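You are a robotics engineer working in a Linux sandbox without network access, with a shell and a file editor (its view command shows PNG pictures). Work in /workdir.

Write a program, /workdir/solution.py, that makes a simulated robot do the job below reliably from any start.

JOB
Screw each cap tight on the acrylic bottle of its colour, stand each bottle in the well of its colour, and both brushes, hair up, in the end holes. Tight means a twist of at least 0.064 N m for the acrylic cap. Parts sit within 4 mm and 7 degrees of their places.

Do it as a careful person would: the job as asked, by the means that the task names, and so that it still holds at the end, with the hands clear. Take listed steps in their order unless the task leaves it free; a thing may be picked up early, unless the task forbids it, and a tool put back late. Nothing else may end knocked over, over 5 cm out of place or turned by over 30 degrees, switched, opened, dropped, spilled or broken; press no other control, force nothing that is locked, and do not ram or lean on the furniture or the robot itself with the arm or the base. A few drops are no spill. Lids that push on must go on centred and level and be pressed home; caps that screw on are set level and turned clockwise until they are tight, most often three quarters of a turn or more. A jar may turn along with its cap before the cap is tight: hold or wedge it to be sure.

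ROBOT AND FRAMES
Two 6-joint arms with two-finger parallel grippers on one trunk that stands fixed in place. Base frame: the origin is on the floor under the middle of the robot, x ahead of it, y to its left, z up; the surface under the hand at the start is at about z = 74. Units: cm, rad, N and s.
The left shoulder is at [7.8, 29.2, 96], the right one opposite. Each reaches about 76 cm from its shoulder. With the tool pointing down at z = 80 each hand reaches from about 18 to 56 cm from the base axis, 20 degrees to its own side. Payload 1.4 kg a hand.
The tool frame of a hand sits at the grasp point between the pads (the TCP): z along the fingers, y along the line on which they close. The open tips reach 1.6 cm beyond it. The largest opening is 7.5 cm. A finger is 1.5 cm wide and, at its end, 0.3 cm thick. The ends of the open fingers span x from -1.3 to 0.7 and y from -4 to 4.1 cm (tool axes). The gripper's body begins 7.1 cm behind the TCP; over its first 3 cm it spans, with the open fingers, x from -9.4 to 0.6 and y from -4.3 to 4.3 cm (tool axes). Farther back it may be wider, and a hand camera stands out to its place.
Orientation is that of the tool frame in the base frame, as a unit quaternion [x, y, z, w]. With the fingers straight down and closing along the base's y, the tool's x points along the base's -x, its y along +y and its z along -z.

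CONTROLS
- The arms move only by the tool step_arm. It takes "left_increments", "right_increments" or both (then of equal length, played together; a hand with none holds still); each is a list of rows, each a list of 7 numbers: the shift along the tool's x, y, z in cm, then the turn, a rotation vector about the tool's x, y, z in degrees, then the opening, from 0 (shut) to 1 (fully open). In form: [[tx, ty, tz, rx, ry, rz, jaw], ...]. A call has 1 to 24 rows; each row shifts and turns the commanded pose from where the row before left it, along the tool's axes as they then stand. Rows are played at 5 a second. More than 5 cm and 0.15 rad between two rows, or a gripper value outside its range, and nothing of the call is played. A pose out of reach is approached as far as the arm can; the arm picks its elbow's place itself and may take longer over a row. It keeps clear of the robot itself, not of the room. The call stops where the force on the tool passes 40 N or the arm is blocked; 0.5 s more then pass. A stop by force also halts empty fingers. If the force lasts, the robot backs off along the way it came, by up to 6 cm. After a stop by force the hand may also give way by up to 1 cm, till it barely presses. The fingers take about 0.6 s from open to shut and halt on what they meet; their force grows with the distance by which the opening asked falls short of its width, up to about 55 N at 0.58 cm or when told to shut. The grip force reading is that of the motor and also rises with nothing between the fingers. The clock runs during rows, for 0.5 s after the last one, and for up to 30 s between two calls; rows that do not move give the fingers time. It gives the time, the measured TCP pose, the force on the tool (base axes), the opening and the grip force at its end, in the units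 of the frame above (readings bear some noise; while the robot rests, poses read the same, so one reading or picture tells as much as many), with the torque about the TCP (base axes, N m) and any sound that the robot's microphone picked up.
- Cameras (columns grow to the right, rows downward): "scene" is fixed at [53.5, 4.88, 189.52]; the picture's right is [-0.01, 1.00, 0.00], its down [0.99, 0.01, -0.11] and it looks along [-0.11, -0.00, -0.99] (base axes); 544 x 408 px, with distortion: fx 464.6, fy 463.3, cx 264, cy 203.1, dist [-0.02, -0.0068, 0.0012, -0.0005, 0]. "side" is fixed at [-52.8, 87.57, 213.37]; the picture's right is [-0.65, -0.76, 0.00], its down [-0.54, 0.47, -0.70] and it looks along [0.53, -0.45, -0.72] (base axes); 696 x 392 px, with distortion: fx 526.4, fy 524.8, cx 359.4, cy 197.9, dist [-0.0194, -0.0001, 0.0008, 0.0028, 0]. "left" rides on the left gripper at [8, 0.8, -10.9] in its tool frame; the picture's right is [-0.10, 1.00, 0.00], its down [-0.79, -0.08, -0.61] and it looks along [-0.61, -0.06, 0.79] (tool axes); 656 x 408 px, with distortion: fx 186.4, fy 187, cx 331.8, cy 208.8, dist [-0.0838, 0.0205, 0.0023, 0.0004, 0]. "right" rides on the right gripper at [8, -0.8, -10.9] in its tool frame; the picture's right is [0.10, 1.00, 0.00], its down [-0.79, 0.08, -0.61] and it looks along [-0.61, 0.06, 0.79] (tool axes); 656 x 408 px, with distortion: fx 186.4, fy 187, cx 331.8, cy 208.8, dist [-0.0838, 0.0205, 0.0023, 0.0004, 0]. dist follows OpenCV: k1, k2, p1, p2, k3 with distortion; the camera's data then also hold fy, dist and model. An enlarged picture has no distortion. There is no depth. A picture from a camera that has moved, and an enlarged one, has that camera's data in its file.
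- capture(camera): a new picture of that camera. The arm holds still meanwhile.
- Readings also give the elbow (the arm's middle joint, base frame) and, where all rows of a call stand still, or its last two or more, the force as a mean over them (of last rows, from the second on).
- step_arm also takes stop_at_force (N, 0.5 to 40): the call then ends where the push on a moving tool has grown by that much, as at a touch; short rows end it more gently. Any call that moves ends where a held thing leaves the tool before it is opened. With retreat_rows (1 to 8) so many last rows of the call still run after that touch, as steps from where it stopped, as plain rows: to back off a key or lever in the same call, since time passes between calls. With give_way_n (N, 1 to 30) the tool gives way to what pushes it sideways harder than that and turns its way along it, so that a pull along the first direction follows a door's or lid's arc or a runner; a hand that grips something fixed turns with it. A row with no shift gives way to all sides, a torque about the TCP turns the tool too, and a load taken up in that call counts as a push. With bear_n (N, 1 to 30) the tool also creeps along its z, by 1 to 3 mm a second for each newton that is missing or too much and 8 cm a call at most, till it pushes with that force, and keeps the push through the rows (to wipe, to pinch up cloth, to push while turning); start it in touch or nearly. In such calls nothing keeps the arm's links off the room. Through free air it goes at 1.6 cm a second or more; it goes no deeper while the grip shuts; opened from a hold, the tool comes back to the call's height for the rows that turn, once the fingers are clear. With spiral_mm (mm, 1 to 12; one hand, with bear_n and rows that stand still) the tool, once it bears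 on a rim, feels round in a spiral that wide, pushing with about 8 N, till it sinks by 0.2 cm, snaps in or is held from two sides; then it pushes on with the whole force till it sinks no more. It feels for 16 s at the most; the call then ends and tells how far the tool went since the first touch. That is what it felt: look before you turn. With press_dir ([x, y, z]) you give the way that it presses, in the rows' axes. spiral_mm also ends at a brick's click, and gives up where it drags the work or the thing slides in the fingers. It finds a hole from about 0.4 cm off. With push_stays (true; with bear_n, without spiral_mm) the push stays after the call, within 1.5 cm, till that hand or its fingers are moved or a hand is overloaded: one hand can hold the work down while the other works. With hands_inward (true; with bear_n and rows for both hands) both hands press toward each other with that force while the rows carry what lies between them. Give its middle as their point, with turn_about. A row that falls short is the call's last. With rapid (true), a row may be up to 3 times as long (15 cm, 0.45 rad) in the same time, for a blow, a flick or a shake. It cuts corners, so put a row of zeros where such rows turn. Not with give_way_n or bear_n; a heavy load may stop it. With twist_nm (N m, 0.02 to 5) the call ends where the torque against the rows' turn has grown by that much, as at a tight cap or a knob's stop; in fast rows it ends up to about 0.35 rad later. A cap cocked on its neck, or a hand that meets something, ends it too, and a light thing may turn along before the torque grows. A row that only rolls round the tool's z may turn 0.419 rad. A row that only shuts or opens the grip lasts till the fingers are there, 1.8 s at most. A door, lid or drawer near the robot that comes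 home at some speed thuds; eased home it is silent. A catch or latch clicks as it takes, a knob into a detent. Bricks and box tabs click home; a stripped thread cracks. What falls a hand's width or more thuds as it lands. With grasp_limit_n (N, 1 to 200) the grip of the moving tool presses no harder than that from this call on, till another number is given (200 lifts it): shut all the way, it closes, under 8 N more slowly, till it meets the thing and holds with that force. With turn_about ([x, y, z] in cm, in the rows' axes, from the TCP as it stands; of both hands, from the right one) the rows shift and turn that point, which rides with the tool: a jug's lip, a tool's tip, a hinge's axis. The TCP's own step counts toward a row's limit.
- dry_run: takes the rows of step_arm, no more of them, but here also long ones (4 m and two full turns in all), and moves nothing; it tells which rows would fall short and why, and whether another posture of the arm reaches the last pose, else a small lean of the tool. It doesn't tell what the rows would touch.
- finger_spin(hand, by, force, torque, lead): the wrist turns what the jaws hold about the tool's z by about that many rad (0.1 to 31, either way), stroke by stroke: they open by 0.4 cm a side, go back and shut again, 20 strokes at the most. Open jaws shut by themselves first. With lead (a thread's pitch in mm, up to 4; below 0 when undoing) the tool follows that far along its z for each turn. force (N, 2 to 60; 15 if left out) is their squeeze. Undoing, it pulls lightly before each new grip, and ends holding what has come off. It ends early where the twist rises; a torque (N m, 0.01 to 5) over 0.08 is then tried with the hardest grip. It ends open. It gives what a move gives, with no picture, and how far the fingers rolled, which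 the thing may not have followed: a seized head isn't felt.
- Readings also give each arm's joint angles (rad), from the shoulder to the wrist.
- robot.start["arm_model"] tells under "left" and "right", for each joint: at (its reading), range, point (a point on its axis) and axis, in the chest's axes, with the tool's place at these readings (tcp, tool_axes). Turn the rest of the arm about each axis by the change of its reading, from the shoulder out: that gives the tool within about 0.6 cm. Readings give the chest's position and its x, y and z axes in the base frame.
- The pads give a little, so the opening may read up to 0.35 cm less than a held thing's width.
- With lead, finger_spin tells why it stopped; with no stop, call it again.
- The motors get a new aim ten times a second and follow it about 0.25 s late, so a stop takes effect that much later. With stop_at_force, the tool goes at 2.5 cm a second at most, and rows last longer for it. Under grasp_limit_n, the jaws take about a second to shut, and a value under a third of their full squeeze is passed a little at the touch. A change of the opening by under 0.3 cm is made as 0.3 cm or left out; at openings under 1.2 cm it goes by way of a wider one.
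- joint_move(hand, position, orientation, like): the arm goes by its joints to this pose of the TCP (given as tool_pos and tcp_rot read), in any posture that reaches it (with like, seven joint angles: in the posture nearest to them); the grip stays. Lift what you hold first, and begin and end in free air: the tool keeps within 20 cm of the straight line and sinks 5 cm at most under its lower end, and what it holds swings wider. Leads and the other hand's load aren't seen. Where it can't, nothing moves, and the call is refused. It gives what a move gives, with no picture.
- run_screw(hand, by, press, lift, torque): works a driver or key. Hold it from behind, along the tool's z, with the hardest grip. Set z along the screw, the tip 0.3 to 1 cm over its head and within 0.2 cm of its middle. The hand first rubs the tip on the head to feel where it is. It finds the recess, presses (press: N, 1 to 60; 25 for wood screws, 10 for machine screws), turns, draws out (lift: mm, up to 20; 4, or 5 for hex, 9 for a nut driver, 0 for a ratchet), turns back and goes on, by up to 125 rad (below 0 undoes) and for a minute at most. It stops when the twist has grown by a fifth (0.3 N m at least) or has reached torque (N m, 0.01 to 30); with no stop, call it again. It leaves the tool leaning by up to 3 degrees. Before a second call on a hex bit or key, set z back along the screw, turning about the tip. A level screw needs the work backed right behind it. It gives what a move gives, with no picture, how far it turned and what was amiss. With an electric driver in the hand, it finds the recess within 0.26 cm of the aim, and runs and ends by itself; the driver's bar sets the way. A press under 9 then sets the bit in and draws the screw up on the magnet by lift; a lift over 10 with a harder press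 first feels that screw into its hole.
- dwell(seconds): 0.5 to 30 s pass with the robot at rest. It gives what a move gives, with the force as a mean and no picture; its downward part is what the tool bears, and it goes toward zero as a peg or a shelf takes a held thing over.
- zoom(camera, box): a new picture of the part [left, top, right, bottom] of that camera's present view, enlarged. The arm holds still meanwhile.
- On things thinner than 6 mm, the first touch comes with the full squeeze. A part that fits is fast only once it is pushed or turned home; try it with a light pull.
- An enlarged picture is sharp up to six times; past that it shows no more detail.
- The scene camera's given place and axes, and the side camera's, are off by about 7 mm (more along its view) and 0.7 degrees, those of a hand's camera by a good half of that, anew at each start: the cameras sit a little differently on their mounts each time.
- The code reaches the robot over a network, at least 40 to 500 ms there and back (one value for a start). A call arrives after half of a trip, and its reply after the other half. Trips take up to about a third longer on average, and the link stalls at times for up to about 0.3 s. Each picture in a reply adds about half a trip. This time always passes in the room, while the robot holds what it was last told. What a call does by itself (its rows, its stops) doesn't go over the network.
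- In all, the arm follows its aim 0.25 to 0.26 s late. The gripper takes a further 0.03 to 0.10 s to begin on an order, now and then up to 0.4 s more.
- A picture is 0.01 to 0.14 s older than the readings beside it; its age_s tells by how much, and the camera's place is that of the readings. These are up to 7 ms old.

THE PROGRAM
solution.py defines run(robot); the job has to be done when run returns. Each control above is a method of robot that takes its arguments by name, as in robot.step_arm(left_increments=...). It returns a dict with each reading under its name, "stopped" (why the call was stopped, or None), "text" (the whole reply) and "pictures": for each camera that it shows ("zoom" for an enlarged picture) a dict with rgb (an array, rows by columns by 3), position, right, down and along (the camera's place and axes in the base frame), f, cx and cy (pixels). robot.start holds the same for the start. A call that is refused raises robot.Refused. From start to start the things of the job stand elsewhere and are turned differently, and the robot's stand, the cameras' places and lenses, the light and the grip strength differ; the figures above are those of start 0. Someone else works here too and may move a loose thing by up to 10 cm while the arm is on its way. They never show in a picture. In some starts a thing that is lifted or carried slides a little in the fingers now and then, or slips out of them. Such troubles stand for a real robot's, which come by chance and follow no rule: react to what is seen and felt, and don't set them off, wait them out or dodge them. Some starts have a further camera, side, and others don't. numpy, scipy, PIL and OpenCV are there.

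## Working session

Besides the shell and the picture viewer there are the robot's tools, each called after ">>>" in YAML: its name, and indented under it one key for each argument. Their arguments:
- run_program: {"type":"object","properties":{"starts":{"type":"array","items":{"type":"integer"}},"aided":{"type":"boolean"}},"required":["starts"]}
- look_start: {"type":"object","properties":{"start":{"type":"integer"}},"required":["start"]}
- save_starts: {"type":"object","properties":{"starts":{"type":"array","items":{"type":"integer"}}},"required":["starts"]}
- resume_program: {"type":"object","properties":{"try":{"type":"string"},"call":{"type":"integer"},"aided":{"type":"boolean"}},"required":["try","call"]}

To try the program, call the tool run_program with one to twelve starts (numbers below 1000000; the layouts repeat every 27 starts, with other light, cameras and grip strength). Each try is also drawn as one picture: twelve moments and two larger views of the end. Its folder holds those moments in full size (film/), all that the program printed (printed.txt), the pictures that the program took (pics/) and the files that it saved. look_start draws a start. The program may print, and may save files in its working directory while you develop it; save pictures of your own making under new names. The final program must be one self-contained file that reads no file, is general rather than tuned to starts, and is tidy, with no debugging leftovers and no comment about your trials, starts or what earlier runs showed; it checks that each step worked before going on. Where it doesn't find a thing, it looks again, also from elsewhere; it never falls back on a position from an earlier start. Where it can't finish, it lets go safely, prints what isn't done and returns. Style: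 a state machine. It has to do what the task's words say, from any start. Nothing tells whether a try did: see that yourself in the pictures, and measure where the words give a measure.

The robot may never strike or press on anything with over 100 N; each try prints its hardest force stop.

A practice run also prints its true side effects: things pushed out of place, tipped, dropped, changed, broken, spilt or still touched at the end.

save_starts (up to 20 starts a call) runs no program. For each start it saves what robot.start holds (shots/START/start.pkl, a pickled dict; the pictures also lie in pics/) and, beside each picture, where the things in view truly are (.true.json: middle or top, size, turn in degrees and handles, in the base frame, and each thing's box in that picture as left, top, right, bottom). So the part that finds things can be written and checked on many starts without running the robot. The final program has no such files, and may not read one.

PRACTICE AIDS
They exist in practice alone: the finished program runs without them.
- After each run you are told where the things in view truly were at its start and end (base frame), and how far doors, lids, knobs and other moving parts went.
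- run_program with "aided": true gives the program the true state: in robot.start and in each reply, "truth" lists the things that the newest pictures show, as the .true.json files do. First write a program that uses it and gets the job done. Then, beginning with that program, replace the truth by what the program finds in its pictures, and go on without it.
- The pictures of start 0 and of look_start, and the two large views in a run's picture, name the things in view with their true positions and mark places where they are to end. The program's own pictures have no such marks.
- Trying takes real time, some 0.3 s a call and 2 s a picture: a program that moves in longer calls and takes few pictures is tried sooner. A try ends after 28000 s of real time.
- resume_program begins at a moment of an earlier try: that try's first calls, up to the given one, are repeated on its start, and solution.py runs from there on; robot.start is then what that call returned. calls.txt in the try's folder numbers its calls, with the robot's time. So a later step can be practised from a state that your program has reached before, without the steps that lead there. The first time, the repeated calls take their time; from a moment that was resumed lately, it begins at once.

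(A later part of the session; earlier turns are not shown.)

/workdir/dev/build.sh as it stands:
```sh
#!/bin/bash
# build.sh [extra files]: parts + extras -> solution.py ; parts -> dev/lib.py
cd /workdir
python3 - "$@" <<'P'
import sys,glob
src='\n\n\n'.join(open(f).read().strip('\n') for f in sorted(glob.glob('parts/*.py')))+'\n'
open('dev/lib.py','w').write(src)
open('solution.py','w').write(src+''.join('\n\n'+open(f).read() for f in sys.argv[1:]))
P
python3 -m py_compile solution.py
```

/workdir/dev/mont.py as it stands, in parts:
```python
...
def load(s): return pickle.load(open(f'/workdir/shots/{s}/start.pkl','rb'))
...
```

```bash
cd /workdir; cat parts/70_planning.py parts/90_hands.py
```

```text
# ---------------------------------------------------------------- planning

BACK_OFF = 3.2                          # cm before a grasp
JAW_ROOM, RELEASE_ROOM = 1.6, 0.9       # cm by which the jaws are wider than a thing, before and after holding it
LEAST_ROOM, LEAST_CLEARANCE = 0.06, 0.15
TOWARD_CAMERA = unit([8, 0, -10.9])     # from the TCP, in tool axes
AZIMUTHS = degrees(0, 345, 15)
DRIFTS = np.vstack([np.zeros(3), 1.5 * about(2, AZIMUTHS[::3])[..., 0]])
TURNING_STEP = np.radians(10)
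TUCKED = backward(1, arm_root(1) + [25, 0, 4], TOOL_DOWN)[1:]
PARKED = np.array([-1.18, -0.08, 1.68, 1.32, 0.59, -1.82])      # out at the side, with the camera on the board


@dataclass
class Transfer:
    """One way to take a thing to a goal."""
    arm: Arm
    thing: Thing
    goal: Thing
    held: Thing                         # the thing in tool axes
    width: float
    pick: np.ndarray                    # joint angles at the grasp
    cost: float
    onto: Thing = None                  # the bottle, if the goal is on its neck


def frame_of(axis):
    return np.stack([*across(axis), axis], -1)


def holds_of(thing):
    """Ways in which a thing can lie between the jaws: (the thing in tool axes, its width there, a cost)."""
    axes = about(1, degrees(-175, 180, 5)) @ -UP
    end_on = (np.abs(axes @ TOWARD_CAMERA) > 0.87) & (thing.shape is not CAP)       # and thus hard to measure
    holds = []
    for height, depth, width, fee in thing.shape.grips:
        depths = depth + 0.53 * np.abs(axes[:, 2:]) * (depth == TIP_DEPTH)      # a slanted tip leads with its corner
        middles = depths * UP + (thing.shape.length / 2 - height) * axes
        holds += [(replace(thing, middle=middle, axis=axis), width, fee + 1.5 * hidden)
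                  for middle, axis, hidden in zip(middles, axes, end_on)]
    return holds


def pose_to_hold(thing, held, axes):
    """The tool pose nearest to the given axes at which what is held coincides with a thing."""
    axes = turn_onto(axes @ held.axis, thing.axis) @ axes
    return thing.middle - axes @ held.middle, axes


def lifted(arm, tcp, height):
    """A TCP higher up, and drawn out from under the edge of the robot's bar."""
    free = (BAR_ROOM[-1].sum(0) + arm.shift)[0] + 2.2
    return tcp + height * UP + np.clip(free - tcp[..., :1], 0, 0.8 * height) * [1, 0, 0]


def best_poses(arm, thing, holds, spare, solids, strictness=1.0):
    """For each hold, the cost and the joint angles of the best way to have the hand on a thing."""
    helds, widths, fees = (np.array(part)[:, None] for part in zip(*holds))
    frames = frame_of(np.array([held.axis for held in helds[:, 0]]))
    axes = frame_of(thing.axis) @ about(2, AZIMUTHS) @ inverse(frames)[:, None]
    tcp = thing.middle - apply(axes, np.array([held.middle for held in helds[:, 0]])[:, None])
    q = arm.joints(np.stack([tcp, tcp - BACK_OFF * axes[..., 2], lifted(arm, tcp, 4.5), lifted(arm, tcp, 8)]), axes)
    if thing.shape is not BRUSH or thing.tilt() > 0.5:
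        q[3] = np.where(joint_room(q[3])[..., None] > joint_room(q[2])[..., None].clip(0, 0.3), q[3], q[2])
    room, lean = joint_room(q).min(0), np.arccos(np.clip(-axes[..., 2, 2], -1, 1))
    clear = np.zeros(room.shape)
    for width in np.unique(widths):
        trial = (room > strictness * LEAST_ROOM) & (lean < 1.6) & (widths == width)
        clear[trial] = np.vstack([clearance(arm, q[:, trial], width + spare, solids),
                                  clearance(arm, q[:1, trial], width - 0.15, solids),
                                  clearance(arm, q[:2, trial], width + spare, thing.solids())]).min(0)
    cost = (3 * np.maximum(0.3 - room, 0) + 0.7 * np.maximum(1.0 - clear, 0) + 0.25 * lean + 0.3 * lean ** 2
            + 0.06 * np.abs(q[0, ..., 5]) + 0.1 * np.abs(q[0, ..., 4] - np.pi / 2) + fees)
    if thing.tilt() < 0.05 and thing.at(0)[2] > BOARD_Z + 0.4:      # necks and wells want a straight push
        cost += {CAP: 6, CAPPED: 2.5}.get(thing.shape, 0) * np.maximum(lean - 0.2, 0)
    cost = np.where(clear > strictness * LEAST_CLEARANCE, cost, np.inf)
    best = np.arange(len(holds)), cost.argmin(1)
    return cost[best], q[0][best]


def turning_arc(scene, arm, bottle, without):
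    """Tool axes along a clockwise stroke round the cap of a bottle; None if there is little room for one."""
    outward = np.arctan2(*(bottle.middle - arm_root(arm.side))[1::-1])
    height, depth, width, _ = CAP_GRIP
    axes = tool_axes(outward - TURNING_STEP * np.arange(-12, 13), 0.0)
    q = arm.joints(bottle.at(CAP_TIGHT + height + depth + np.array([[0], [BACK_OFF]])), axes)
    free = joint_room(q).min(0) > 0.1
    free[free] = clearance(arm, q[0, free], width + JAW_ROOM, scene.obstacles(arm, without)) > 0.4
    runs = np.split(np.arange(len(free)), np.flatnonzero(np.diff(free)) + 1)
    longest = max(runs, key=lambda run: free[run].sum())
    return axes[longest[max(len(longest) // 2 - 8, 0):][:16]] if free[longest].sum() >= 13 else None


def turners(scene, bottle, without):
    """The arms that can turn the cap of a bottle where it stands, each with its stroke, the best first."""
    if bottle.tilt() > 0.1 or scene.inside_board(bottle.middle) < 2.2:
        return []
    arcs = [(arm, turning_arc(scene, arm, bottle, without)) for arm in scene.arms]
    return sorted([(arm, arc) for arm, arc in arcs if arc is not None],
                  key=lambda option: 0.1 * abs(norm(bottle.middle - arm_root(option[0].side)) - 36) - len(option[1]))


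def free_places(scene, thing, toward, count):
    """Free places on the board with their costs, the handiest for a thing on its way toward a point first."""
    feet = scene.on_board(np.arange(-13, 14, 2.0), np.arange(-36, 37, 2.0), BOARD_Z)
    solids = [solid for solid in scene.solids([thing]) if solid.half.max() < 30]
    room = np.min([solid.distance(feet + height * UP) for solid in solids for height in (0.5, 1.6)], axis=0)
    reach = [norm((feet - arm_root(side))[:, :2]) for side in (np.sign(thing.middle[1]), np.sign(toward[1]))]
    cost = (0.25 * np.maximum(7 - room, 0) + 0.15 * np.maximum(7 - scene.inside_board(feet), 0)
            + 0.1 * np.maximum(27 - feet[:, 0], 0) + 0.005 * (norm(feet - toward) + norm(feet - thing.middle)))
    cost += sum(0.5 * np.maximum(16 - norm(feet - other.middle), 0) for other in scene.lost)
    order = np.argsort(cost + sum(0.05 * np.maximum(np.abs(r - 35) - 8, 0) for r in reach))
    chosen = []
    for i in order[room[order] > 3.4]:
        if len(chosen) < count and all(norm(feet[i] - other) > 5 for other, _ in chosen):
            chosen.append((feet[i], cost[i]))
    return chosen


def stopovers(scene, thing, toward):
    """Poses in which a thing can be set down, with their costs: first none, then standing ones, then lying ones."""
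    yield []
    if thing.shape is not BRUSH:
        yield [(thing.put(foot), cost) for foot, cost in free_places(scene, thing, toward, 22)]
    solids = [solid for solid in scene.solids([thing]) if solid.half.max() < 30]
    lying = [(replace(thing, middle=foot + thing.shape.radius * UP, axis=axis), cost + 1)
             for foot, cost in free_places(scene, thing, toward, 7) for axis in about(2, AZIMUTHS[::3]) @ [1.0, 0, 0]]
    yield [(pose, cost) for pose, cost in lying if min(s.distance(pose.balls()[0]).min() for s in solids) > 2.5]


def next_transfer(scene, thing, toward, goal=None, suits=None):
    """The first step of the cheapest way to take a thing to a goal, or else to any free place that suits."""
    holds = holds_of(thing)
    obstacles = [scene.obstacles(arm, [thing]) for arm in scene.arms]

    def ways(pose, spare):
        options = [best_poses(arm, pose, holds, spare, solids) for arm, solids in zip(scene.arms, obstacles)]
        return [np.concatenate(part) for part in zip(*options)]

    first, picks = ways(thing.righted(), JAW_ROOM)
    whims = np.random.default_rng(thing.failures).uniform(0, 0.4 * thing.failures, len(first))      # to try new holds
    poses, costs, fees, ends, best = [], [], [], [], None
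    if goal is not None:
        poses, costs, fees, ends = [goal], [1.3 * ways(goal, RELEASE_ROOM)[0]], [0.0], [0.0]
    for more in stopovers(scene, thing, toward) if np.isfinite(first).any() else []:
        for pose, fee in more:
            poses, costs, fees = poses + [pose], costs + [ways(pose, JAW_ROOM)[0]], fees + [fee]
            ends.append(0.0 if goal is None and pose.tilt() < 0.1 and suits(pose) else np.inf)
        if not poses:
            continue
        table, left = np.array(costs), np.array(ends)
        for _ in range(2):
            left = np.minimum(left, (1 + (table[:, None] + table + whims).min(2) ** 2 + fees + left).min(1))
        total = 1 + (first + table + whims) ** 2 + (fees + left)[:, None]
        place, way = np.unravel_index(total.argmin(), total.shape)
        if np.isfinite(total[place, way]):
            arm, hold = divmod(way, len(holds))
            best = Transfer(scene.arms[arm], thing, poses[place], *holds[hold][:2], picks[way], total[place, way])
            if best.cost < (12 if more or thing.shape is BRUSH else 2.8):
                break
    return best


def toward_capping(scene, bottle, cap):
    """The next transfer on the way to having a cap on its bottle, at a place where it can be turned."""
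    def turnable(pose):
        return bool(turners(scene, pose, [bottle, cap]))

    if not turnable(bottle):
        return next_transfer(scene, bottle, bottle.middle if cap.middle is None else cap.middle, suits=turnable)
    if cap.is_askew():
        return next_transfer(scene, cap, bottle.middle, suits=lambda pose: True)
    goal = cap.put(bottle.at(CAP_SET))
    transfer = next_transfer(scene, cap, bottle.middle, goal)
    return transfer and replace(transfer, onto=bottle if transfer.goal is goal else None)


def toward_home(scene, thing):
    """The next transfer on the way to a bottle's well, or to the handier of the free holes."""
    free = [foot for foot in scene.homes(thing)
            if all(solid.distance(foot + 7.5 * UP) > 0 for solid in scene.clutter([thing]))]
    transfers = [next_transfer(scene, thing, foot, thing.put(foot)) for foot in free]
    return min(filter(None, transfers), key=lambda transfer: transfer.cost, default=None)


def handiest(scene, arm, goals):
    """Of some goals with their costs, the best for what a hand holds, and the joint angles there."""
    solids, hold = scene.obstacles(arm), [(arm.load, arm.gap, 0.0)]
    goals = goals + [(replace(goal, middle=goal.middle + 0.3 * UP, axis=unit(UP + 0.45 * way)), fee + 0.9)
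                     for goal, fee in goals if goal.shape is CAP and goal.tilt() < 0.01 and goal.at(0)[2] < BOARD_Z + 1
                     for way in about(2, AZIMUTHS[::3])[..., 0]]          # a cap set down askew drops onto its rim
    options = [(*best_poses(arm, goal, hold, RELEASE_ROOM, solids, 0.3), goal, fee) for goal, fee in goals]
    cost, q, goal, _ = min(options, key=lambda option: option[0][0] + option[3])
    if np.isinf(cost[0]):
        raise Trouble(f"the {arm.name} hand can't set down the {goal.shape.name} as it holds it")
    return goal, q[0]


def make_room(scene, plan, things):
    """A transfer that takes away a neighbour which keeps a plan for some things from working."""
    def distance(other):
        return min(norm(other.middle - thing.middle) for thing in things if thing.middle is not None)

    def works_without(others):
        with scene.hiding(others):
            return plan(scene, *things) is not None

    near = sorted([other for other in scene.usable() if other not in things and not scene.is_home(other)
                   and distance(other) < 22], key=distance)
    if not near or not works_without(near):
        return None
    near = [other for other in near if works_without([other])] or near
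    transfers = (next_transfer(scene, other, other.middle, suits=lambda pose: distance(pose) > 22) for other in near)
    return next(filter(None, transfers), None)


def rise(arm, q, height, drift=DRIFTS[0]):
    """Joint angles up from q, with a drift at first, until hand and load are above a height; None if out of reach."""
    tcp, axes = arm.pose(q)
    centres, radii = arm.balls(q, arm.opening, arm.load)
    lift = max(height - (centres[:, 2] - radii).min(), 0)
    lifts = np.linspace(0, lift, int(lift) + 2)[:, None, None]
    shifts = np.array(sorted(np.arange(-10, 16, 0.5), key=abs))[:, None] * unit((arm_root(arm.side) - tcp) * [1, 1, 0])
    options = arm.joints(lifted(arm, tcp, lifts) + np.minimum(lifts / 3, 1) * drift + shifts, axes)
    room = np.minimum(joint_room(options), min(LEAST_ROOM, joint_room(q) - 0.005))
    way = options[np.arange(len(options)), room.argmax(1)]
    if room.max(1).min() < -0.3:
        return None
    return np.clip(way, np.minimum(JOINT_LOW + 0.01, q), np.maximum(JOINT_HIGH - 0.01, q))


def free_rise(arm, q, height, solids, least):
    """A rise that keeps a least clearance from the solids, straight up if possible; None if there is none."""
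    ways = (rise(arm, q, height, drift) for drift in DRIFTS)
    return next((way for way in ways
                 if way is not None and clearance(arm, way, arm.opening, solids, arm.load).min() >= least), None)


def route(scene, arm, goal):
    """A path of joint angles to a goal: up, over everything, and down; None if there is none."""
    solids = scene.obstacles(arm) + scene.other_arms(arm)
    here, there = clearance(arm, np.array([arm.q, goal]), arm.opening, solids, arm.load)
    least = min(here - 0.1, there - 0.1, 0.2)
    for extra in (0, 2, 5, 9, 13) if there > -0.15 else ():
        up, down = (free_rise(arm, q, CEILING + extra, solids, least) for q in (arm.q, goal))
        if up is None or down is None:
            continue
        tucked = [np.append(q[0], TUCKED + [-0.02 * extra, 0, 0, 0, 0]) for q in (up[-1], down[-1])]
        for stations in ([up[-1], down[-1]], [up[-1], (tucked[0] + tucked[1]) / 2, down[-1]],
                         [up[-1], *tucked, down[-1]]):
            over = np.vstack([np.linspace(a, b, 30) for a, b in zip(stations, stations[1:])])
            clear = clearance(arm, over, arm.opening, solids + [ceiling(CEILING - 1.5)], arm.load)
            if clear.min() > min(1.0, clear[0] - 0.05, clear[-1] - 0.05):
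                return np.vstack([up, over, down[::-1]])
    return None


def viewpoints(scene, arm, target, distances, steepness, rng):
    """Joint angles, and the camera's places, at which a hand camera has a target in the clear part of its view."""
    count = 4000
    axes = tool_axes(rng.uniform(-2.2, 2.2, count), rng.uniform(-0.35, 1.2, count))
    axes = axes @ about(0, rng.uniform(-0.45, 0.45, count))
    eyes = target - axes @ unit([-0.2, 0, 1]) * rng.uniform(*distances, (count, 1))
    q = arm.joints(eyes - axes @ arm.camera.mount_place, axes)
    usable = np.flatnonzero((joint_room(q) > 0.15) & (unit(eyes - target)[:, 2] > steepness))[:500]
    usable = usable[clearance(arm, q[usable], FULL_GAP, scene.obstacles(arm) + [ceiling(CEILING + 1)]) > 1.9]
< truncated lines 267-296 >
...and norm(thing.middle - place) < 24:
                sighting = refit(self.scene, thing, [view], self.rng, arm.load_solids(0.6))
                if sighting and sighting.is_absent():
                    self.scene.lose(thing)
                    raise Trouble(f"{thing} is no longer where it was")
        return view

    def inspect(self, arm, thing, view=None, shapes=None, watched=False):
        """Measure a resting thing from close by; where that shows too little, with the other hand's help."""
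        views, faint = [view or arm.camera.look(thing.corners(1))], None
        solids, guess = self.scene.solids([thing]) + arm.load_solids(), self.scene.settled(thing)
        for shift, helped in ((0.25, watched), (0.8, watched), (0.25, True)):
            if helped and len(views) == 1:
                views.append(self.watch(arm, thing.corners(1)))
            sighting = max((fit_thing(guess.shaped(shape), views, solids, resting_spread(guess, shift), self.rng,
                                      slack=SLACKS[:len(views)]) for shape in shapes or thing.looks()),
                           key=Sighting.merit)
            if sighting.fits():
                return thing.update(sighting.thing)
            if not faint and shift < 0.5 and sighting.bears_out():
                faint = sighting
        if faint:
            thing.update(faint.thing)
        elif not sighting.is_screened():
            self.scene.lose(thing)
            raise Trouble(f"{thing} is not to be seen where it should be")

    def check_ends(self, arm, bottle):
        """Make sure that the ends of a lying bottle, which look much alike from afar, have not been mixed up."""
        views, solids = [arm.camera.look(bottle.corners(2))], self.scene.solids([bottle])
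        kept, swapped = (fit_thing(guess, views, solids, resting_spread(guess, 0.25), self.rng)
                         for guess in (bottle, bottle.put(bottle.at(SHOULDER), -bottle.axis)))
        if swapped.fits() and swapped.merit() > kept.merit() + 0.05:
            bottle.update(swapped.thing)
            raise Trouble(f"{bottle} lies the other way round")

    def inspect_load(self, arm, view):
        """Measure how a thing lies in the fingers; gives how far its ends have slid, or None if it isn't made out."""
        before, pose, load = arm.load, arm.pose(), arm.carried()
        for views in ([view, self.watch(arm, load.corners(1))], [view]):
            best, *looser = (fit_thing(load, views, self.scene.solids(), spread, self.rng, pose[1][:, 1],
                                       SLACKS[:len(views)]) for spread in LOAD_SPREADS)
            for sighting in looser:
                if sighting.fit.share() > best.fit.share() + 0.07 and sighting.fit.count() > best.fit.count():
                    best = sighting
            if best.fits():
                arm.load = best.thing.seen_from(*pose)
                return norm(arm.load.at([0, before.shape.length]) - before.at([0, before.shape.length])).max()
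        return None

    def approach(self, arm, tcp, axes, thing, width):
        """Bring the open jaws to just short of a grasp."""
        q = arm.joints(tcp - BACK_OFF * axes[:, 2], axes)
        self.come_over(arm, q, thing.middle)
        arm.grip(width + JAW_ROOM)
        self.move(arm, q, 2.0)

    def close_on(self, arm, tcp, axes, thing, width):
        if arm.settle(arm.glide(tcp, axes, 0.8), 0.09, TCP) > 0.45:
            arm.glide(tcp - BACK_OFF * axes[:, 2], axes)
            raise Trouble(f"the fingers don't get round {thing}")
        arm.grip(0, BODY_FORCE if width == BODY_GRIP[2] else HARDEST_GRIP)
        if abs(arm.gap + 0.1 - width) > 0.4:
            raise Trouble(f"the fingers have missed {thing}")

    def pick(self, transfer):
        arm, thing = transfer.arm, transfer.thing
        tcp, axes = arm.pose(transfer.pick)
        self.approach(arm, tcp, axes, thing, transfer.width)
        for _ in range(3):
            self.inspect(arm, thing)
            planned, (tcp, axes) = tcp, pose_to_hold(thing.righted(), transfer.held, axes)
            q, solids = arm.joints(tcp, axes), self.scene.obstacles(arm, [thing])
            if min(clearance(arm, q, gap, solids) for gap in (arm.gap, transfer.width)) < -0.15:
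                raise Trouble(f"there is no room for the fingers at {thing}")
            if norm(tcp - planned) < 0.35:
                break
            arm.glide(tcp - BACK_OFF * axes[:, 2], axes)
        if thing.is_lying() and thing.shape is not BRUSH:
            self.check_ends(arm, thing)
        self.close_on(arm, tcp, axes, thing, transfer.width)
        held = thing.seen_from(*arm.pose())
        arm.load = replace(held, middle=held.middle * [1, 0, 1], axis=unit(held.axis * [1, 0, 1]))
        thing.middle = None

    def hover(self, goal):
        """The height above a goal at which a load leaves a clear view of it."""
        return max(self.scene.depth_of(goal) + 1.6, 4.2)

    def bring(self, arm, goals):
        """Carry the load to a little above the handiest of some goals; gives that goal."""
        for _ in range(4):
            goal, q = handiest(self.scene, arm, goals)
            tcp, axes = arm.pose(q)
            above = arm.joints(tcp + self.hover(goal) * UP, axes)
            if (self.inspect_load(arm, self.come_over(arm, above, goal.middle)) or 0) < 0.5:
                self.move(arm, above, 2.0)
                return goal
        raise Trouble(f"{arm.load} keeps sliding in the fingers")

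    def sight_home(self, arm, foot, view):
        """Where a well or a hole lies as against the load, in the hand's own view or else in the other hand's."""
        scene, load = self.scene, arm.carried()
        stand = fit_stand(scene.stand, view, scene.clutter() + load.solids(), 0.25, self.rng)
        if stand:
            return stand.at(scene.stand.local(foot))
        view = self.watch(arm, np.vstack([load.corners(1), cube(foot, 8)]))
        if locate_camera(scene, view, (0.004, 0.2), self.rng):
            sighting = fit_thing(load, [view], scene.solids(), (0.2, 0.2, 0.2, 0.005, 0.005), self.rng)
            if sighting.fits():
                return foot - (sighting.thing.at(0) - load.at(0))
        raise Trouble("the stand is not to be seen where it should be")

    def line_up(self, arm, goal, onto=None):
        """Measure the load and its goal in one picture, with one just over the other; gives the tool's goal."""
        scene = self.scene
        for _ in range(4):
            target = onto.corners(0.5) if onto else cube(goal.at(scene.depth_of(goal)), 5 * scene.is_home(goal))
            view, seen = arm.camera.look(np.vstack([arm.carried().corners(0.8), target])), goal
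            if self.inspect_load(arm, view) is None and (onto or scene.is_home(goal)):
                raise Trouble(f"{arm.load} is not to be seen in the fingers")
            if onto:
                self.inspect(arm, onto, view, [BOTTLE])
                seen = goal.put(onto.at(CAP_SET))
            elif scene.is_home(goal):
                seen = goal.put(self.sight_home(arm, goal.at(0), view))
            tcp, axes = pose_to_hold(seen, arm.load, arm.pose()[1])
            if norm((arm.carried().at(0) - seen.at(0))[:2]) < 0.4:
                return tcp, axes
            arm.settle(arm.glide(tcp + self.hover(goal) * UP, axes), 0.15, arm.load.at(0))
        raise Trouble(f"{arm.load} can't be lined up with its place")

    def poise(self, arm, tcp, axes, depth):
        """Bring the load to rest just over the rim of its place."""
        if arm.settle(arm.glide(tcp + (depth + 0.35) * UP, axes, 0.6), 0.07 if depth else 0.2, arm.load.at(0)) > 0.8:
            raise Trouble(f"something is in the way of {arm.load}")

    def sink(self, arm, tcp, axes, depth):
        """Go down step by step, with a push where the load sticks; gives the height that is left."""
        for height in np.linspace(depth + 0.35, -0.12, int(depth / 0.8) + 2)[1:]:
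            arm.glide(tcp + height * UP, axes, 0.4)
            if arm.pose()[0][2] - tcp[2] > height + 0.35:
                arm.glide(tcp + height * UP, axes, 0.4, SEATING_PUSH)
                miss = arm.pose()[0] - tcp - height * UP
                if miss[2] > (0.35 if norm(miss[:2]) < 0.6 else -0.05):     # a load that tips on a rim drags the hand
                    break
        return arm.pose()[0][2] - tcp[2]

    def lower(self, arm, goal):
        """Take the load down to its goal; if it stays on a rim, lift it and try a little to one side."""
        depth = self.scene.depth_of(goal)
        for bias in RIM_BIASES:
            tcp, axes = self.line_up(arm, goal)
            tcp = tcp + bias * (depth > 0) * unit(axes @ TOWARD_CAMERA * [1, 1, 0])
            self.poise(arm, tcp, axes, depth)
            if self.sink(arm, tcp, axes, depth) < max(depth - 3, 0.5):
                return
            arm.glide(tcp + self.hover(goal) * UP, axes)
        raise Trouble(f"{arm.load} doesn't go into its place")

    def hanging(self, arm, bottle):
        """A bottle as it hangs from the cap in the hand, in tool axes; None if it has not come up with the cap."""
        cap, pose = arm.carried(), arm.pose()
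        points = np.vstack([thing.corners(0.5) for thing in (bottle, cap)])
        views, solids = [arm.camera.look(points), self.watch(arm, points)], self.scene.solids([bottle]) + cap.solids()
        hung, firm = bottle.put(cap.at(-CAP_SET), cap.axis), (0.1, 0.1, 0.08, 0.015, 0.015)
        standing, straight, askew = (fit_thing(guess, views, solids, spread, self.rng, pose[1][:, 1], SLACKS / 2)
                                     for guess, spread in ((bottle, firm), (hung, firm),
                                                           (hung, (0.1, 0.6, 0.15, 0.02, 0.13))))
        best = askew if askew.fit.share() > straight.fit.share() + 0.1 else straight
        return best.thing.seen_from(*pose) if best.fit.share() > 0.6 and best.merit() > standing.merit() else None

    def seat(self, arm, goal, bottle):
        """Tap the cap in the hand onto a bottle's neck, until a light pull shows that the thread has taken it."""
        depth = self.scene.depth_of(goal)
        for attempt in range(5):
            tcp, axes = self.line_up(arm, goal, bottle)
            bottle.capping, bottle.turned = True, 0.0
            sideways = unit(axes[:, attempt % 2] * [1, 1, 0])
            for shift in TAPS:
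                spot = tcp + shift * (1 + attempt // 2) * sideways
                self.poise(arm, spot, axes, depth)
                arm.glide(spot + 0.15 * UP, axes, 0.4)
                arm.glide(spot - 0.05 * attempt * UP, axes, 0.4, SEATING_PUSH)
            for lift in (1.5 * UP + 0.8 * axes[:, 1], self.hover(goal) * UP):
                arm.glide(tcp + 1.1 * UP, axes, 0.6)
                arm.glide(tcp + lift, axes, 0.6)
                held = self.hanging(arm, bottle)
                if held:
                    tcp, axes = pose_to_hold(bottle, held, axes)
                    arm.glide(tcp + 0.8 * UP, axes, 0.6)
                    arm.glide(tcp - 0.1 * UP, axes, 0.4)
                    return bottle.update(bottle.shaped(LOOSE))
        bottle.capping = False
        raise Trouble(f"{arm.load} doesn't take on its bottle")

    def let_go(self, arm):
        """Open the fingers a little and draw them back."""
        tcp, axes = arm.pose()
        arm.load = None
        arm.grip(arm.gap + RELEASE_ROOM)
        arm.glide(tcp - BACK_OFF * axes[:, 2], axes)

    def place(self, arm, thing, goals, onto=None):
        goal = self.bring(arm, goals)
        if onto:
            self.seat(arm, goal, onto)
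        else:
            self.lower(arm, goal)
            thing.update(goal.righted())
        self.let_go(arm)
        self.inspect(arm, onto or thing, shapes=onto and SCREWING)

    def back_out(self, arm):
        """Draw a hand away from the robot's bar if it has been halted there."""
        tcp, axes = arm.pose()
        if arm.fell_short and clearance(arm, arm.q, arm.gap, barred(arm), arm.load) < 1.5:
            arm.glide(tcp + [1.5, 0, 0], axes)

    def put_down_here(self, arm):
        """Lower the load until it touches whatever lies under it, and let go."""
        tcp, axes = arm.pose()
        path = arm.joints(tcp - np.arange(0, 50, 0.2)[:, None] * UP, axes)
        path = path[np.cumprod(joint_room(path) > -0.01) > 0]
        free = np.cumprod(clearance(arm, path, arm.gap, self.scene.obstacles(arm), arm.load) > 0.3).sum()
        with suppress(Trouble):
            arm.follow(np.vstack([arm.q, path[:free]]), 0.8)
            arm.send(arm.aims_along(np.vstack([arm.q, path[free:free + 6]]), 0.15, 0.05, 0)[:24], stop_at_force=8)
        self.let_go(arm)

    def stroke(self, arm, tcp, arc, push, twist):
        """Press the gripped cap down and turn it along an arc; gives the angle and whether the twist ended it."""
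        sinking = np.outer(np.arange(len(arc)) * TURNING_STEP * PITCH / (2 * np.pi), UP)
        path = arm.joints(tcp - sinking, arc)
        arm.follow(path[:1], push=push)
        stopped = arm.send(arm.aims_along(path, 2.0, 0.125, push)[:24], twist_nm=twist)
        if stopped and "torque" not in stopped:
            raise Trouble(f"the {arm.name} arm was stopped: {stopped}")
        angle = norm(to_vector(arm.pose()[1] @ arc[0].T))
        if not stopped:
            arm.follow(path[-1:])
        arm.grip(CAP_GRIP[2] + JAW_ROOM)
        if stopped:
            arm.anchor()
        arm.follow(arm.joints(tcp, arc[min(int(angle / TURNING_STEP), len(arc) - 1)::-1]))
        return angle, bool(stopped)

    def tighten(self, bottle, arm, arc):
        """Turn a cap stroke by stroke to the end of its thread, until the twist has ended the strokes repeatedly."""
        height, depth, width, _ = CAP_GRIP
        self.approach(arm, bottle.at(bottle.shape.rim + height + depth), arc[0], bottle, width)
        stops = 0
        while stops < 3 and bottle.turned < THREAD + 2.6:
            self.inspect(arm, bottle, shapes=SCREWING)
            tcp, left = bottle.at(bottle.shape.rim + height + depth), THREAD - bottle.turned
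            self.close_on(arm, tcp, arc[0], bottle, width)
            steps = 3 if stops else max(int(left / TURNING_STEP) + 2, 3)
            push = HARDEST_PUSH if stops or left <= 0 else TURNING_PUSH
            angle, stopped = self.stroke(arm, tcp, arc[:steps + 1], push, LAST_TWIST if stops else TWIST)
            bottle.turned += angle
            stops = stops + stopped if stopped or left < 0.7 else 0
        arm.glide(arm.pose()[0] + BACK_OFF * UP, arc[0])
        self.inspect(arm, bottle, shapes=SCREWING, watched=True)
        if not stops or bottle.shape not in SCREWING[-2:]:
            bottle.turned = THREAD * (CAP_SET - bottle.shape.rim) / (CAP_SET - CAP_TIGHT)
            raise Trouble(f"the cap on {bottle} has not come tight")
        bottle.update(bottle.shaped(CAPPED))
        bottle.capping = False
```

```bash
cd /workdir; python3 - <<'P'
import json,glob,os
f=sorted(glob.glob('shots/4/**/*.true.json',recursive=True))[0]
j=json.load(open(f)); print(f); print([it for it in (j if isinstance(j,list) else j['things']) if 'leaflet' in it['name'] or 'board' in it['name']])
P
ls shots/4 shots/4/pics; cat dev/go.sh; ls dev
```

```text
shots/4/pics/000_left.true.json
[{'name': 'painting board', 'centre': [38.0, 8.0, 75.1], 'size': [80.0, 33.0, 2.3], 'yaw': -90.0, 'tilt': 0, 'foot_top_z': [74.0, 76.3], 'box': [-84, 43, 396, 248]}, {'name': 'paint stand leaflet', 'centre': [69.7, -1.3, 87.3], 'size': [42.0, 19.3, 26.5], 'yaw': -99.0, 'tilt': 0, 'foot_top_z': [74.0, 100.5], 'box': [88, 246, 294, 390]}]
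shots/4:
pics
start.pkl

shots/4/pics:
000_left.json
000_left.png
000_left.true.json
000_right.json
000_right.png
000_right.true.json
000_scene.json
000_scene.png
000_scene.true.json
000_side.json
000_side.png
000_side.true.json
#!/bin/bash
# go.sh "python config line(s)": build with harness; e.g. go.sh "RESUME=('019_start2',80); MODES={None:'0b'}"
cd /workdir; python3 - "$1" <<'Q'
import sys
open('dev/trace_cfg.py','w').write(open('dev/trace.py').read().replace('#CONFIG',sys.argv[1]))
Q
dev/build.sh dev/harness.py dev/trace_cfg.py
base.py
build.sh
cal0.pkl
ck_s0cal.pkl
ck_s6above.pkl
ck_s6cal.pkl
close0.pkl
close20.pkl
ed.py
exp1.py
exp10.py
exp11.py
exp12.py
exp13.py
exp2.py
exp3.py
exp4.py
exp5.py
exp6.py
exp7.py
exp8.py
exp9.py
fit0.py
fit1.py
fit2.py
go.sh
grid.py
harness.py
ld.py
lg.sh
lib.py
mk_close.py
mk_close2.py
mk_poses.py
mont.py
pics.py
plan_all.sh
poses.pkl
sm.sh
survey0.pkl
survey11.pkl
survey16.pkl
survey2.pkl
survey24.pkl
survey26.pkl
survey28.pkl
survey4.pkl
survey6.pkl
survey8.pkl
t_arm.py
t_b.py
t_b2.py
t_b303.py
t_b336.py
t_bar.py
t_bias.py
t_cal.py
t_chroma.py
t_dbg.py
t_drift.py
t_dropped_brush.py
t_ends.py
t_find.py
t_fitv.py
t_flip.py
t_k.py
t_label.py
t_label2.py
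t_label3.py
t_load.py
t_lock.py
t_loop.py
t_model.py
t_model2.py
t_plan.py
t_prof.py
t_rec.py
t_refit.py
t_refit2.py
t_res.py
t_resurvey.py
t_route.py
t_sends.py
t_show.py
t_sink.py
t_stand.py
t_turn.py
t_upside.py
tile.py
trace.py
trace_cfg.py
truth.py
zt.py
```

```bash
cd /workdir; cat parts/00_head.py parts/20_pictures.py parts/30_stand.py
```

```text
"""Screws five caps onto their paint bottles, and puts the bottles and two brushes into the stand.

The stand, whose shape is known, serves as the landmark for all cameras and for calibrating the arms. Things are
found by fitting their outlines and colours to pictures, and are measured anew before and after each step. One hand
works while the other one, parked at the side, watches. `Job`, at the end of the file, is the state machine.

Lengths are in cm, angles in rad and forces in N; places are in the base frame unless said otherwise.
"""
from contextlib import contextmanager, suppress
from dataclasses import dataclass, replace
from enum import Enum
from functools import cached_property
from itertools import chain

import cv2
import numpy as np
from scipy.optimize import least_squares
from scipy.spatial.transform import Rotation

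TABLE_Z, BOARD_Z = 74.0, 74.6


class Trouble(Exception):
    """A step did not go as planned."""

# ---------------------------------------------------------------- pictures

BROWN = np.array([0.2, -0.3])           # the chroma of the board
WHITE = np.array([-0.1, 0.2])           # the tint of white paper on it


class View:
    """A picture together with the best known pose of its camera."""

    def __init__(self, picture, place=None, axes=None):
        self.rgb = picture["rgb"]
        self.size = np.array(self.rgb.shape[1::-1])
        self.focal = np.array([picture["f"], picture.get("fy", picture["f"])])
        self.centre = np.array([picture["cx"], picture["cy"]])
        self.dist = picture.get("dist")
        self.stated_place = np.array(picture["position"], float)
        self.stated_axes = Rotation.from_matrix(
            np.stack([picture["right"], picture["down"], picture["along"]], 1)).as_matrix()
        self.place = self.stated_place if place is None else place
        self.axes = self.stated_axes if axes is None else axes
        self.hidden = None              # a mask of what the robot covers
        self.covariance = None          # of the camera's turn and shift, once landmarks have fixed them

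    def project(self, points):
        local = (points - self.place) @ self.axes
        xy = local[..., :2] / np.maximum(local[..., 2:], 0.1)
        if self.dist is not None:
            k1, k2, p1, p2 = self.dist[:4]
            x, y = xy[..., 0], xy[..., 1]
            rr = np.minimum(x * x + y * y, 9.0)
            radial = 1 + k1 * rr + k2 * rr * rr
            xy = np.stack([x * radial + 2 * p1 * x * y + p2 * (rr + 2 * x * x),
                           y * radial + 2 * p2 * x * y + p1 * (rr + 2 * y * y)], -1)
        return self.centre + self.focal * xy

    def depth_of(self, points):
        return (points - self.place) @ self.axes[:, 2]

    def shows(self, pixels, border=2):
        inside = np.all((pixels >= border) & (pixels <= self.size - 1 - border), -1)
        return inside if self.hidden is None else inside & (sample(self.hidden, pixels) < 0.5)

    def hide(self, centres, radii):
        """Mask what some balls cover."""
        if self.hidden is None:
            self.hidden = np.zeros(self.rgb.shape[:2], np.uint8)
        for centre, radius, depth in zip(centres, np.broadcast_to(radii, len(centres)), self.depth_of(centres)):
            if depth > 2 * radius:
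                size = radius * self.scale_at(centre) * norm(centre - self.place) / depth
                cv2.circle(self.hidden, self.project(centre).astype(int).tolist(), int(size) + 1, 1, -1)

    def scale_at(self, point):
        """Pixels to the centimetre at a point."""
        return self.focal[0] / max(self.depth_of(point), 1.0)

    def smooth(self, blur):
        return cv2.GaussianBlur(np.sqrt(self.rgb.astype(np.float32) + 4), (0, 0), blur)

    @cached_property
    def softened(self):
        return packed(self.smooth(1.1))

    @cached_property
    def edge_field(self):
        """The doubled angle of the edges' normals, as vectors that are short where there is no edge."""
        image = self.smooth(2.0)
        gx, gy = cv2.Sobel(image, -1, 1, 0) / 8, cv2.Sobel(image, -1, 0, 1) / 8
        xx, xy, yy = dot(gx, gx), dot(gx, gy), dot(gy, gy)
        return packed(cv2.GaussianBlur(np.stack([xx - yy, 2 * xy], 2) / (xx + yy + 0.004)[..., None], (0, 0), 1.5))

    @cached_property
    def tint(self):
        """Colour, regardless of brightness, as a vector from the brown of board and table."""
        red, green, blue = np.moveaxis(np.log(cv2.GaussianBlur(self.rgb.astype(np.float32), (0, 0), 1) + 8), 2, 0)
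        chroma = np.stack([red - green, blue - (red + green) / 2], 2)
        brown = np.vstack([BROWN, chroma[norm(chroma - BROWN) < 0.3]])
        return packed(chroma - np.median(brown, axis=0))


def packed(image):
    """An image in thousandths, which halves its size."""
    return np.round(1000 * image).astype(np.int16)


def sample(image, pixels):
    """Interpolated values of an image at an array of pixel positions."""
    flat = np.clip(np.asarray(pixels, np.float32).reshape(-1, 2), -1e4, 1e4)
    padded = np.concatenate([flat, np.zeros((-len(flat) % 256, 2), np.float32)]).reshape(-1, 256, 2)
    values = cv2.remap(image, padded, None, cv2.INTER_LINEAR, borderMode=cv2.BORDER_REPLICATE)
    values = values * np.float32(0.001 if image.dtype == np.int16 else 1)
    return values.reshape((-1,) + image.shape[2:])[:len(flat)].reshape(np.shape(pixels)[:-1] + image.shape[2:])


def project_edges(view, points, tangents):
    """Pixels of edge points and the normals of the edges there."""
    pixels = view.project(points)
    along = unit(view.project(points + 0.01 * tangents) - pixels)
    return pixels, np.stack([-along[..., 1], along[..., 0]], -1)


def nearest_edges(image, pixels, normals, reach):
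    """For each pixel, the offset along its normal to a clear nearby edge, and whether there is one."""
    steps = np.arange(-reach - 1.5, reach + 1.51, 0.5)
    profile = sample(image, pixels[:, None] + steps[:, None] * normals[:, None])
    slope = norm(profile[:, 2:] - profile[:, :-2])
    before, middle, after, steps = slope[:, :-2], slope[:, 1:-1], slope[:, 2:], steps[2:-2]
    peaks = (middle >= before) & (middle >= after)
    merit = np.minimum(middle, 0.6) * peaks * np.exp(-0.5 * (steps / (0.6 * reach)) ** 2)
    best = np.arange(len(pixels)), merit.argmax(1)
    curve = np.minimum(before[best] - 2 * middle[best] + after[best], -1e-6)
    return steps[best[1]] + 0.25 * (before[best] - after[best]) / curve, merit[best] > 0.07


def outline_merit(views, outline, trials):
    """For each set of parameters, how well an outline runs along the edges in the views, from -1 to 1."""
    total, count = 0, 10
    for view in views:
        points, tangents, usable = outline(trials, view)
        pixels, n = project_edges(view, points, tangents)
        f, usable = sample(view.edge_field, pixels), usable & view.shows(pixels)
        agreement = f[..., 0] * (n[..., 0] ** 2 - n[..., 1] ** 2) + 2 * f[..., 1] * n[..., 0] * n[..., 1]
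        total, count = total + (agreement * usable).sum(-1), count + usable.sum(-1)
    return total / np.maximum(count, 0.8 * np.median(count))


def search_outline(views, outline, guess, spread, rng, count=3000):
    """Coarse random search for the parameters at which an outline lies along edges in the views."""
    trials = guess + spread * rng.normal(size=(count, len(guess)))
    trials[0], keep = guess, max(count // 250, 4)
    for shrink in (0.25, 0.16, 0.1, 0.07, 0.045, 0.0):
        merits = np.concatenate([outline_merit(views, outline, part)
                                 for part in np.array_split(trials, len(trials) // 400 + 1)])
        best = trials[np.argsort(-merits)[:keep]]
        trials = np.vstack([best, np.repeat(best, 30, 0) + shrink * spread * rng.normal(size=(30 * keep, len(guess)))])
    return best[0]


@dataclass
class Fit:
    values: np.ndarray
    covariance: np.ndarray
    shown: np.ndarray       # for each view, how many points of the outline it shows
    matched: np.ndarray     # and how many of them lie on edges

    def count(self):
        return self.matched.sum()

    def share(self):
        return self.matched.sum() / max(self.shown.sum(), 1)


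def fit_outline(views, outline, guess, spread, reaches=(8, 5, 3, 3), prior=None, slack=None):
    """Refine the parameters of an outline on the edges in views, each of which may be off by a slack in pixels."""
    size, shifts = len(guess), np.zeros(2 * len(views))
    values, prior = np.append(guess, shifts), np.append(guess if prior is None else prior, shifts)
    spread = np.append(spread, shifts + 1e-3 if slack is None else np.repeat(slack, 2))
    nudges = np.vstack([np.zeros(len(values)), 1e-3 * np.eye(len(values))])

    def drawn(values, number):
        pixels = views[number].project(outline(values[:size] + nudges[:size + 1, :size], views[number])[0])
        moved = (values + nudges)[:, None, size + 2 * number:size + 2 * number + 2]
        return np.concatenate([pixels, np.repeat(pixels[:1], len(shifts), 0)]) + moved

    for reach in reaches:
        targets, shown = [], []
        for number, view in enumerate(views):
            points, tangents, usable = outline(values[:size], view)
            pixels, normals = drawn(values, number)[0], project_edges(view, points, tangents)[1]
            usable = usable & view.shows(pixels, 4)
            offsets, found = nearest_edges(view.softened, pixels, normals, reach)
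            targets.append((pixels + offsets[:, None] * normals, normals, usable & found))
            shown.append(usable.sum())
        for _ in range(4):
            misses = [dot(drawn(values, number) - edges, normals)[:, used]
                      for number, (edges, normals, used) in enumerate(targets)]
            errors, *nudged = np.concatenate(misses, 1)
            slopes = (nudged - errors).T / 1e-3
            weighted = slopes / (1 + (errors / (0.25 * reach)) ** 2)[:, None]
            information = weighted.T @ slopes + np.diag(1 / spread ** 2)
            values = values - np.linalg.solve(information, weighted.T @ errors + (values - prior) / spread ** 2)
    return Fit(values[:size], np.linalg.inv(information)[:size, :size], np.array(shown),
               np.array([(np.abs(miss[0]) < 1.3).sum() for miss in misses]))


def straight_edge(start, end, count):
    start, end = np.array(start, float), np.array(end, float)
    parts = 0.07 + 0.86 * (np.arange(count)[:, None] + 0.5) / count
    return start + parts * (end - start), np.tile(unit(end - start), (count, 1))


def level_circle(centre, radius, count):
    a = np.arange(count) * 2 * np.pi / count
    out = np.stack([np.cos(a), np.sin(a), 0 * a], 1)
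    return np.array(centre) + radius * out, np.cross(UP, out)

# ------------------------------------------------------------------- stand

# The stand's own frame: x across it and away from the colour marks, y along it, z up from its foot.
STAND_HALF = np.array([3.2, 16.8])
DECK_HEIGHT, POST_HEIGHT, POST_INSIDE = 3.2, 6.6, 13.8
WELL_RADIUS, HOLE_RADIUS, ROW_X, HOLE_Y = 1.8, 0.54, 0.4, 15.3
WELL_FLOOR, HOLE_FLOOR = 0.6, 0.6
WELL_YS = 5.4 * np.arange(-2, 3)
MARK_XS, MARK_ZS, MARK_HALF = (-2.86, -1.78), (1.32, 2.72), 1.495


def stand_edges():
    """Points on the stand's edges, with their tangents and the normals of their faces."""
    edges = []

    def frame(corners, counts, normal):
        for i in range(4):
            edges.append(straight_edge(corners[i], corners[(i + 1) % 4], counts[i % 2]) + (normal,))

    side, end = STAND_HALF
    for y in WELL_YS:
        low, high = y - MARK_HALF, y + MARK_HALF
        edges.append(level_circle([ROW_X, y, DECK_HEIGHT], WELL_RADIUS, 24) + (UP,))
        frame([[x, b, DECK_HEIGHT] for x, b in zip(np.repeat(MARK_XS, 2), (low, high, high, low))], (4, 3), UP)
        frame([[-side, b, z] for z, b in zip(np.repeat(MARK_ZS, 2), (low, high, high, low))], (4, 3), [-1, 0, 0])
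    for s in (-1, 1):
        edges.append(level_circle([ROW_X, s * HOLE_Y, POST_HEIGHT], HOLE_RADIUS, 16) + (UP,))
        frame([[x, s * y, POST_HEIGHT] for x, y in ((-side, POST_INSIDE), (side, POST_INSIDE), (side, end),
                                                    (-side, end))], (10, 6), UP)
        edges.append(straight_edge([s * side, -13, DECK_HEIGHT], [s * side, 13, DECK_HEIGHT], 24) + (UP,))
    return (np.vstack([e[0] for e in edges]), np.vstack([e[1] for e in edges]),
            np.vstack([np.tile(e[2], (len(e[0]), 1)) for e in edges]))


class Stand:
    POINTS, TANGENTS, NORMALS = stand_edges()

    def __init__(self, x, y, yaw, z=BOARD_Z):
        self.origin, self.yaw, self.axes = np.array([x, y, z]), yaw, about(2, yaw)

    def at(self, local):
        return self.origin + np.asarray(local, float) @ self.axes.T

    def local(self, points):
        return (points - self.origin) @ self.axes

    def corners(self, margin):
        x, y = STAND_HALF + margin
        return self.at(np.stack(grid([-x, x], [-y, y], [0, POST_HEIGHT]), 1))

    def solids(self):
        side, end = STAND_HALF
        posts = [([0, way * (POST_INSIDE + end) / 2, POST_HEIGHT / 2], [side, (end - POST_INSIDE) / 2, POST_HEIGHT / 2])
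                 for way in (-1, 1)]
        return [Solid(self.at(centre), self.axes, np.array(half))
                for centre, half in posts + [([0, 0, DECK_HEIGHT / 2], [side, end, DECK_HEIGHT / 2])]]

    def edges(self, eye):
        """Points on the edges that face an eye, and their tangents."""
        facing = dot(unit(self.local(eye) - self.POINTS), self.NORMALS) > 0.2
        return self.at(self.POINTS[facing]), self.TANGENTS[facing] @ self.axes.T

    def wells(self):
        return self.at(np.stack(grid(ROW_X, WELL_YS, WELL_FLOOR), 1))

    def holes(self):
        return self.at(np.stack(grid(ROW_X, [-HOLE_Y, HOLE_Y], HOLE_FLOOR), 1))

    def hues(self, views):
        """The colours of the marks at the wells, as directions of tint."""
        marks = self.at(np.stack(grid(np.mean(MARK_XS), WELL_YS, DECK_HEIGHT), 1))
        tints = [np.where(view.shows(view.project(marks))[:, None], sample(view.tint, view.project(marks)), np.nan)
                 for view in views]
        return unit(np.nanmedian(tints, axis=0))

    def slips(self):
        """Shifts by one well, which leave the stand looking much the same."""
        return WELL_YS[1:4, None] * self.axes[:, 1]


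def stand_candidates(view):
    """Likely poses of the stand, from a map of the view at the height of its deck."""
    cell = 0.4
    xs, ys = np.arange(0, 100, cell), np.arange(-75, 75, cell)
    ground = np.stack(np.meshgrid(xs, ys, [BOARD_Z + DECK_HEIGHT], indexing="ij"), -1)[:, :, 0]
    chart = sample(view.smooth(max(0.3, 0.35 * cell * view.scale_at(ground[125, 187]))), view.project(ground))
    chart = np.log(chart[..., 0])
    span = np.arange(-50, 51) * cell
    u, v = np.meshgrid(span, span, indexing="ij")
    found = []
    for yaw in degrees(-88, 90, 2):
        x, y = u * np.cos(yaw) + v * np.sin(yaw), v * np.cos(yaw) - u * np.sin(yaw)
        wood = (np.abs(x) < STAND_HALF[0]) & (np.abs(y) < STAND_HALF[1])
        wells = np.hypot(x[..., None], y[..., None] - WELL_YS).min(-1) < WELL_RADIUS
        around = (np.abs(x) < STAND_HALF[0] + 2) & (np.abs(y) < STAND_HALF[1] + 2) & ~wood
        web = wood & ~wells & (np.abs(x) < 1.5)
        responses = [cv2.filter2D(chart, -1, (bright / bright.sum() - dark / dark.sum()).astype(np.float32))
                     for bright, dark in ((wood & ~wells, around & (x > 0)), (wood & ~wells, around & (x < 0)),
                                          (2 * web, wells))]
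        merit = np.minimum(np.minimum(*responses[:2]), 2 * responses[2]) + responses[2]
        i, j = np.unravel_index(merit.argmax(), merit.shape)
        found.append((merit[i, j], xs[i], ys[j], yaw))
    chosen = []
    for _, x, y, yaw in sorted(found, reverse=True):
        if all(np.hypot(x - a, y - b) > 2.5 or abs(yaw - c) > 0.15 for a, b, c in chosen):
            chosen.append((x, y, yaw))
    return [Stand(*pose) for pose in chosen[:4]]
```

```bash
cd /workdir; python3 - <<'P'
import json,glob,os
from PIL import Image
for n in range(27):
    its={}
    for f in glob.glob(f'shots/{n}/pics/*.true.json'):
        for it in json.load(open(f)):
            its.setdefault(it['name'],{})[tuple(it['centre'])]=it
    b=list(its['painting board'])[0]
    far=sorted([(round(c[0]-b[0]-16.5,1),c[1],nm[8:]) for nm in('acrylic cap','acrylic bottle') for c in its[nm]],reverse=True)[:4]
    print(n,b[:2],[(c,i['yaw']) for c,i in its.get('paint stand leaflet',{}).items()],far)
im=Image.new('RGB',(272*7,204*4))
for n in range(27):
    im.paste(Image.open(f'shots/{n}/pics/000_scene.png').convert('RGB').resize((272,204)),(272*(n%7),204*(n//7)))
im.save('view/a.png')
P
```

```text
  File "<stdin>", line 7, in <module>
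TypeError: string indices must be integers, not 'str'
```

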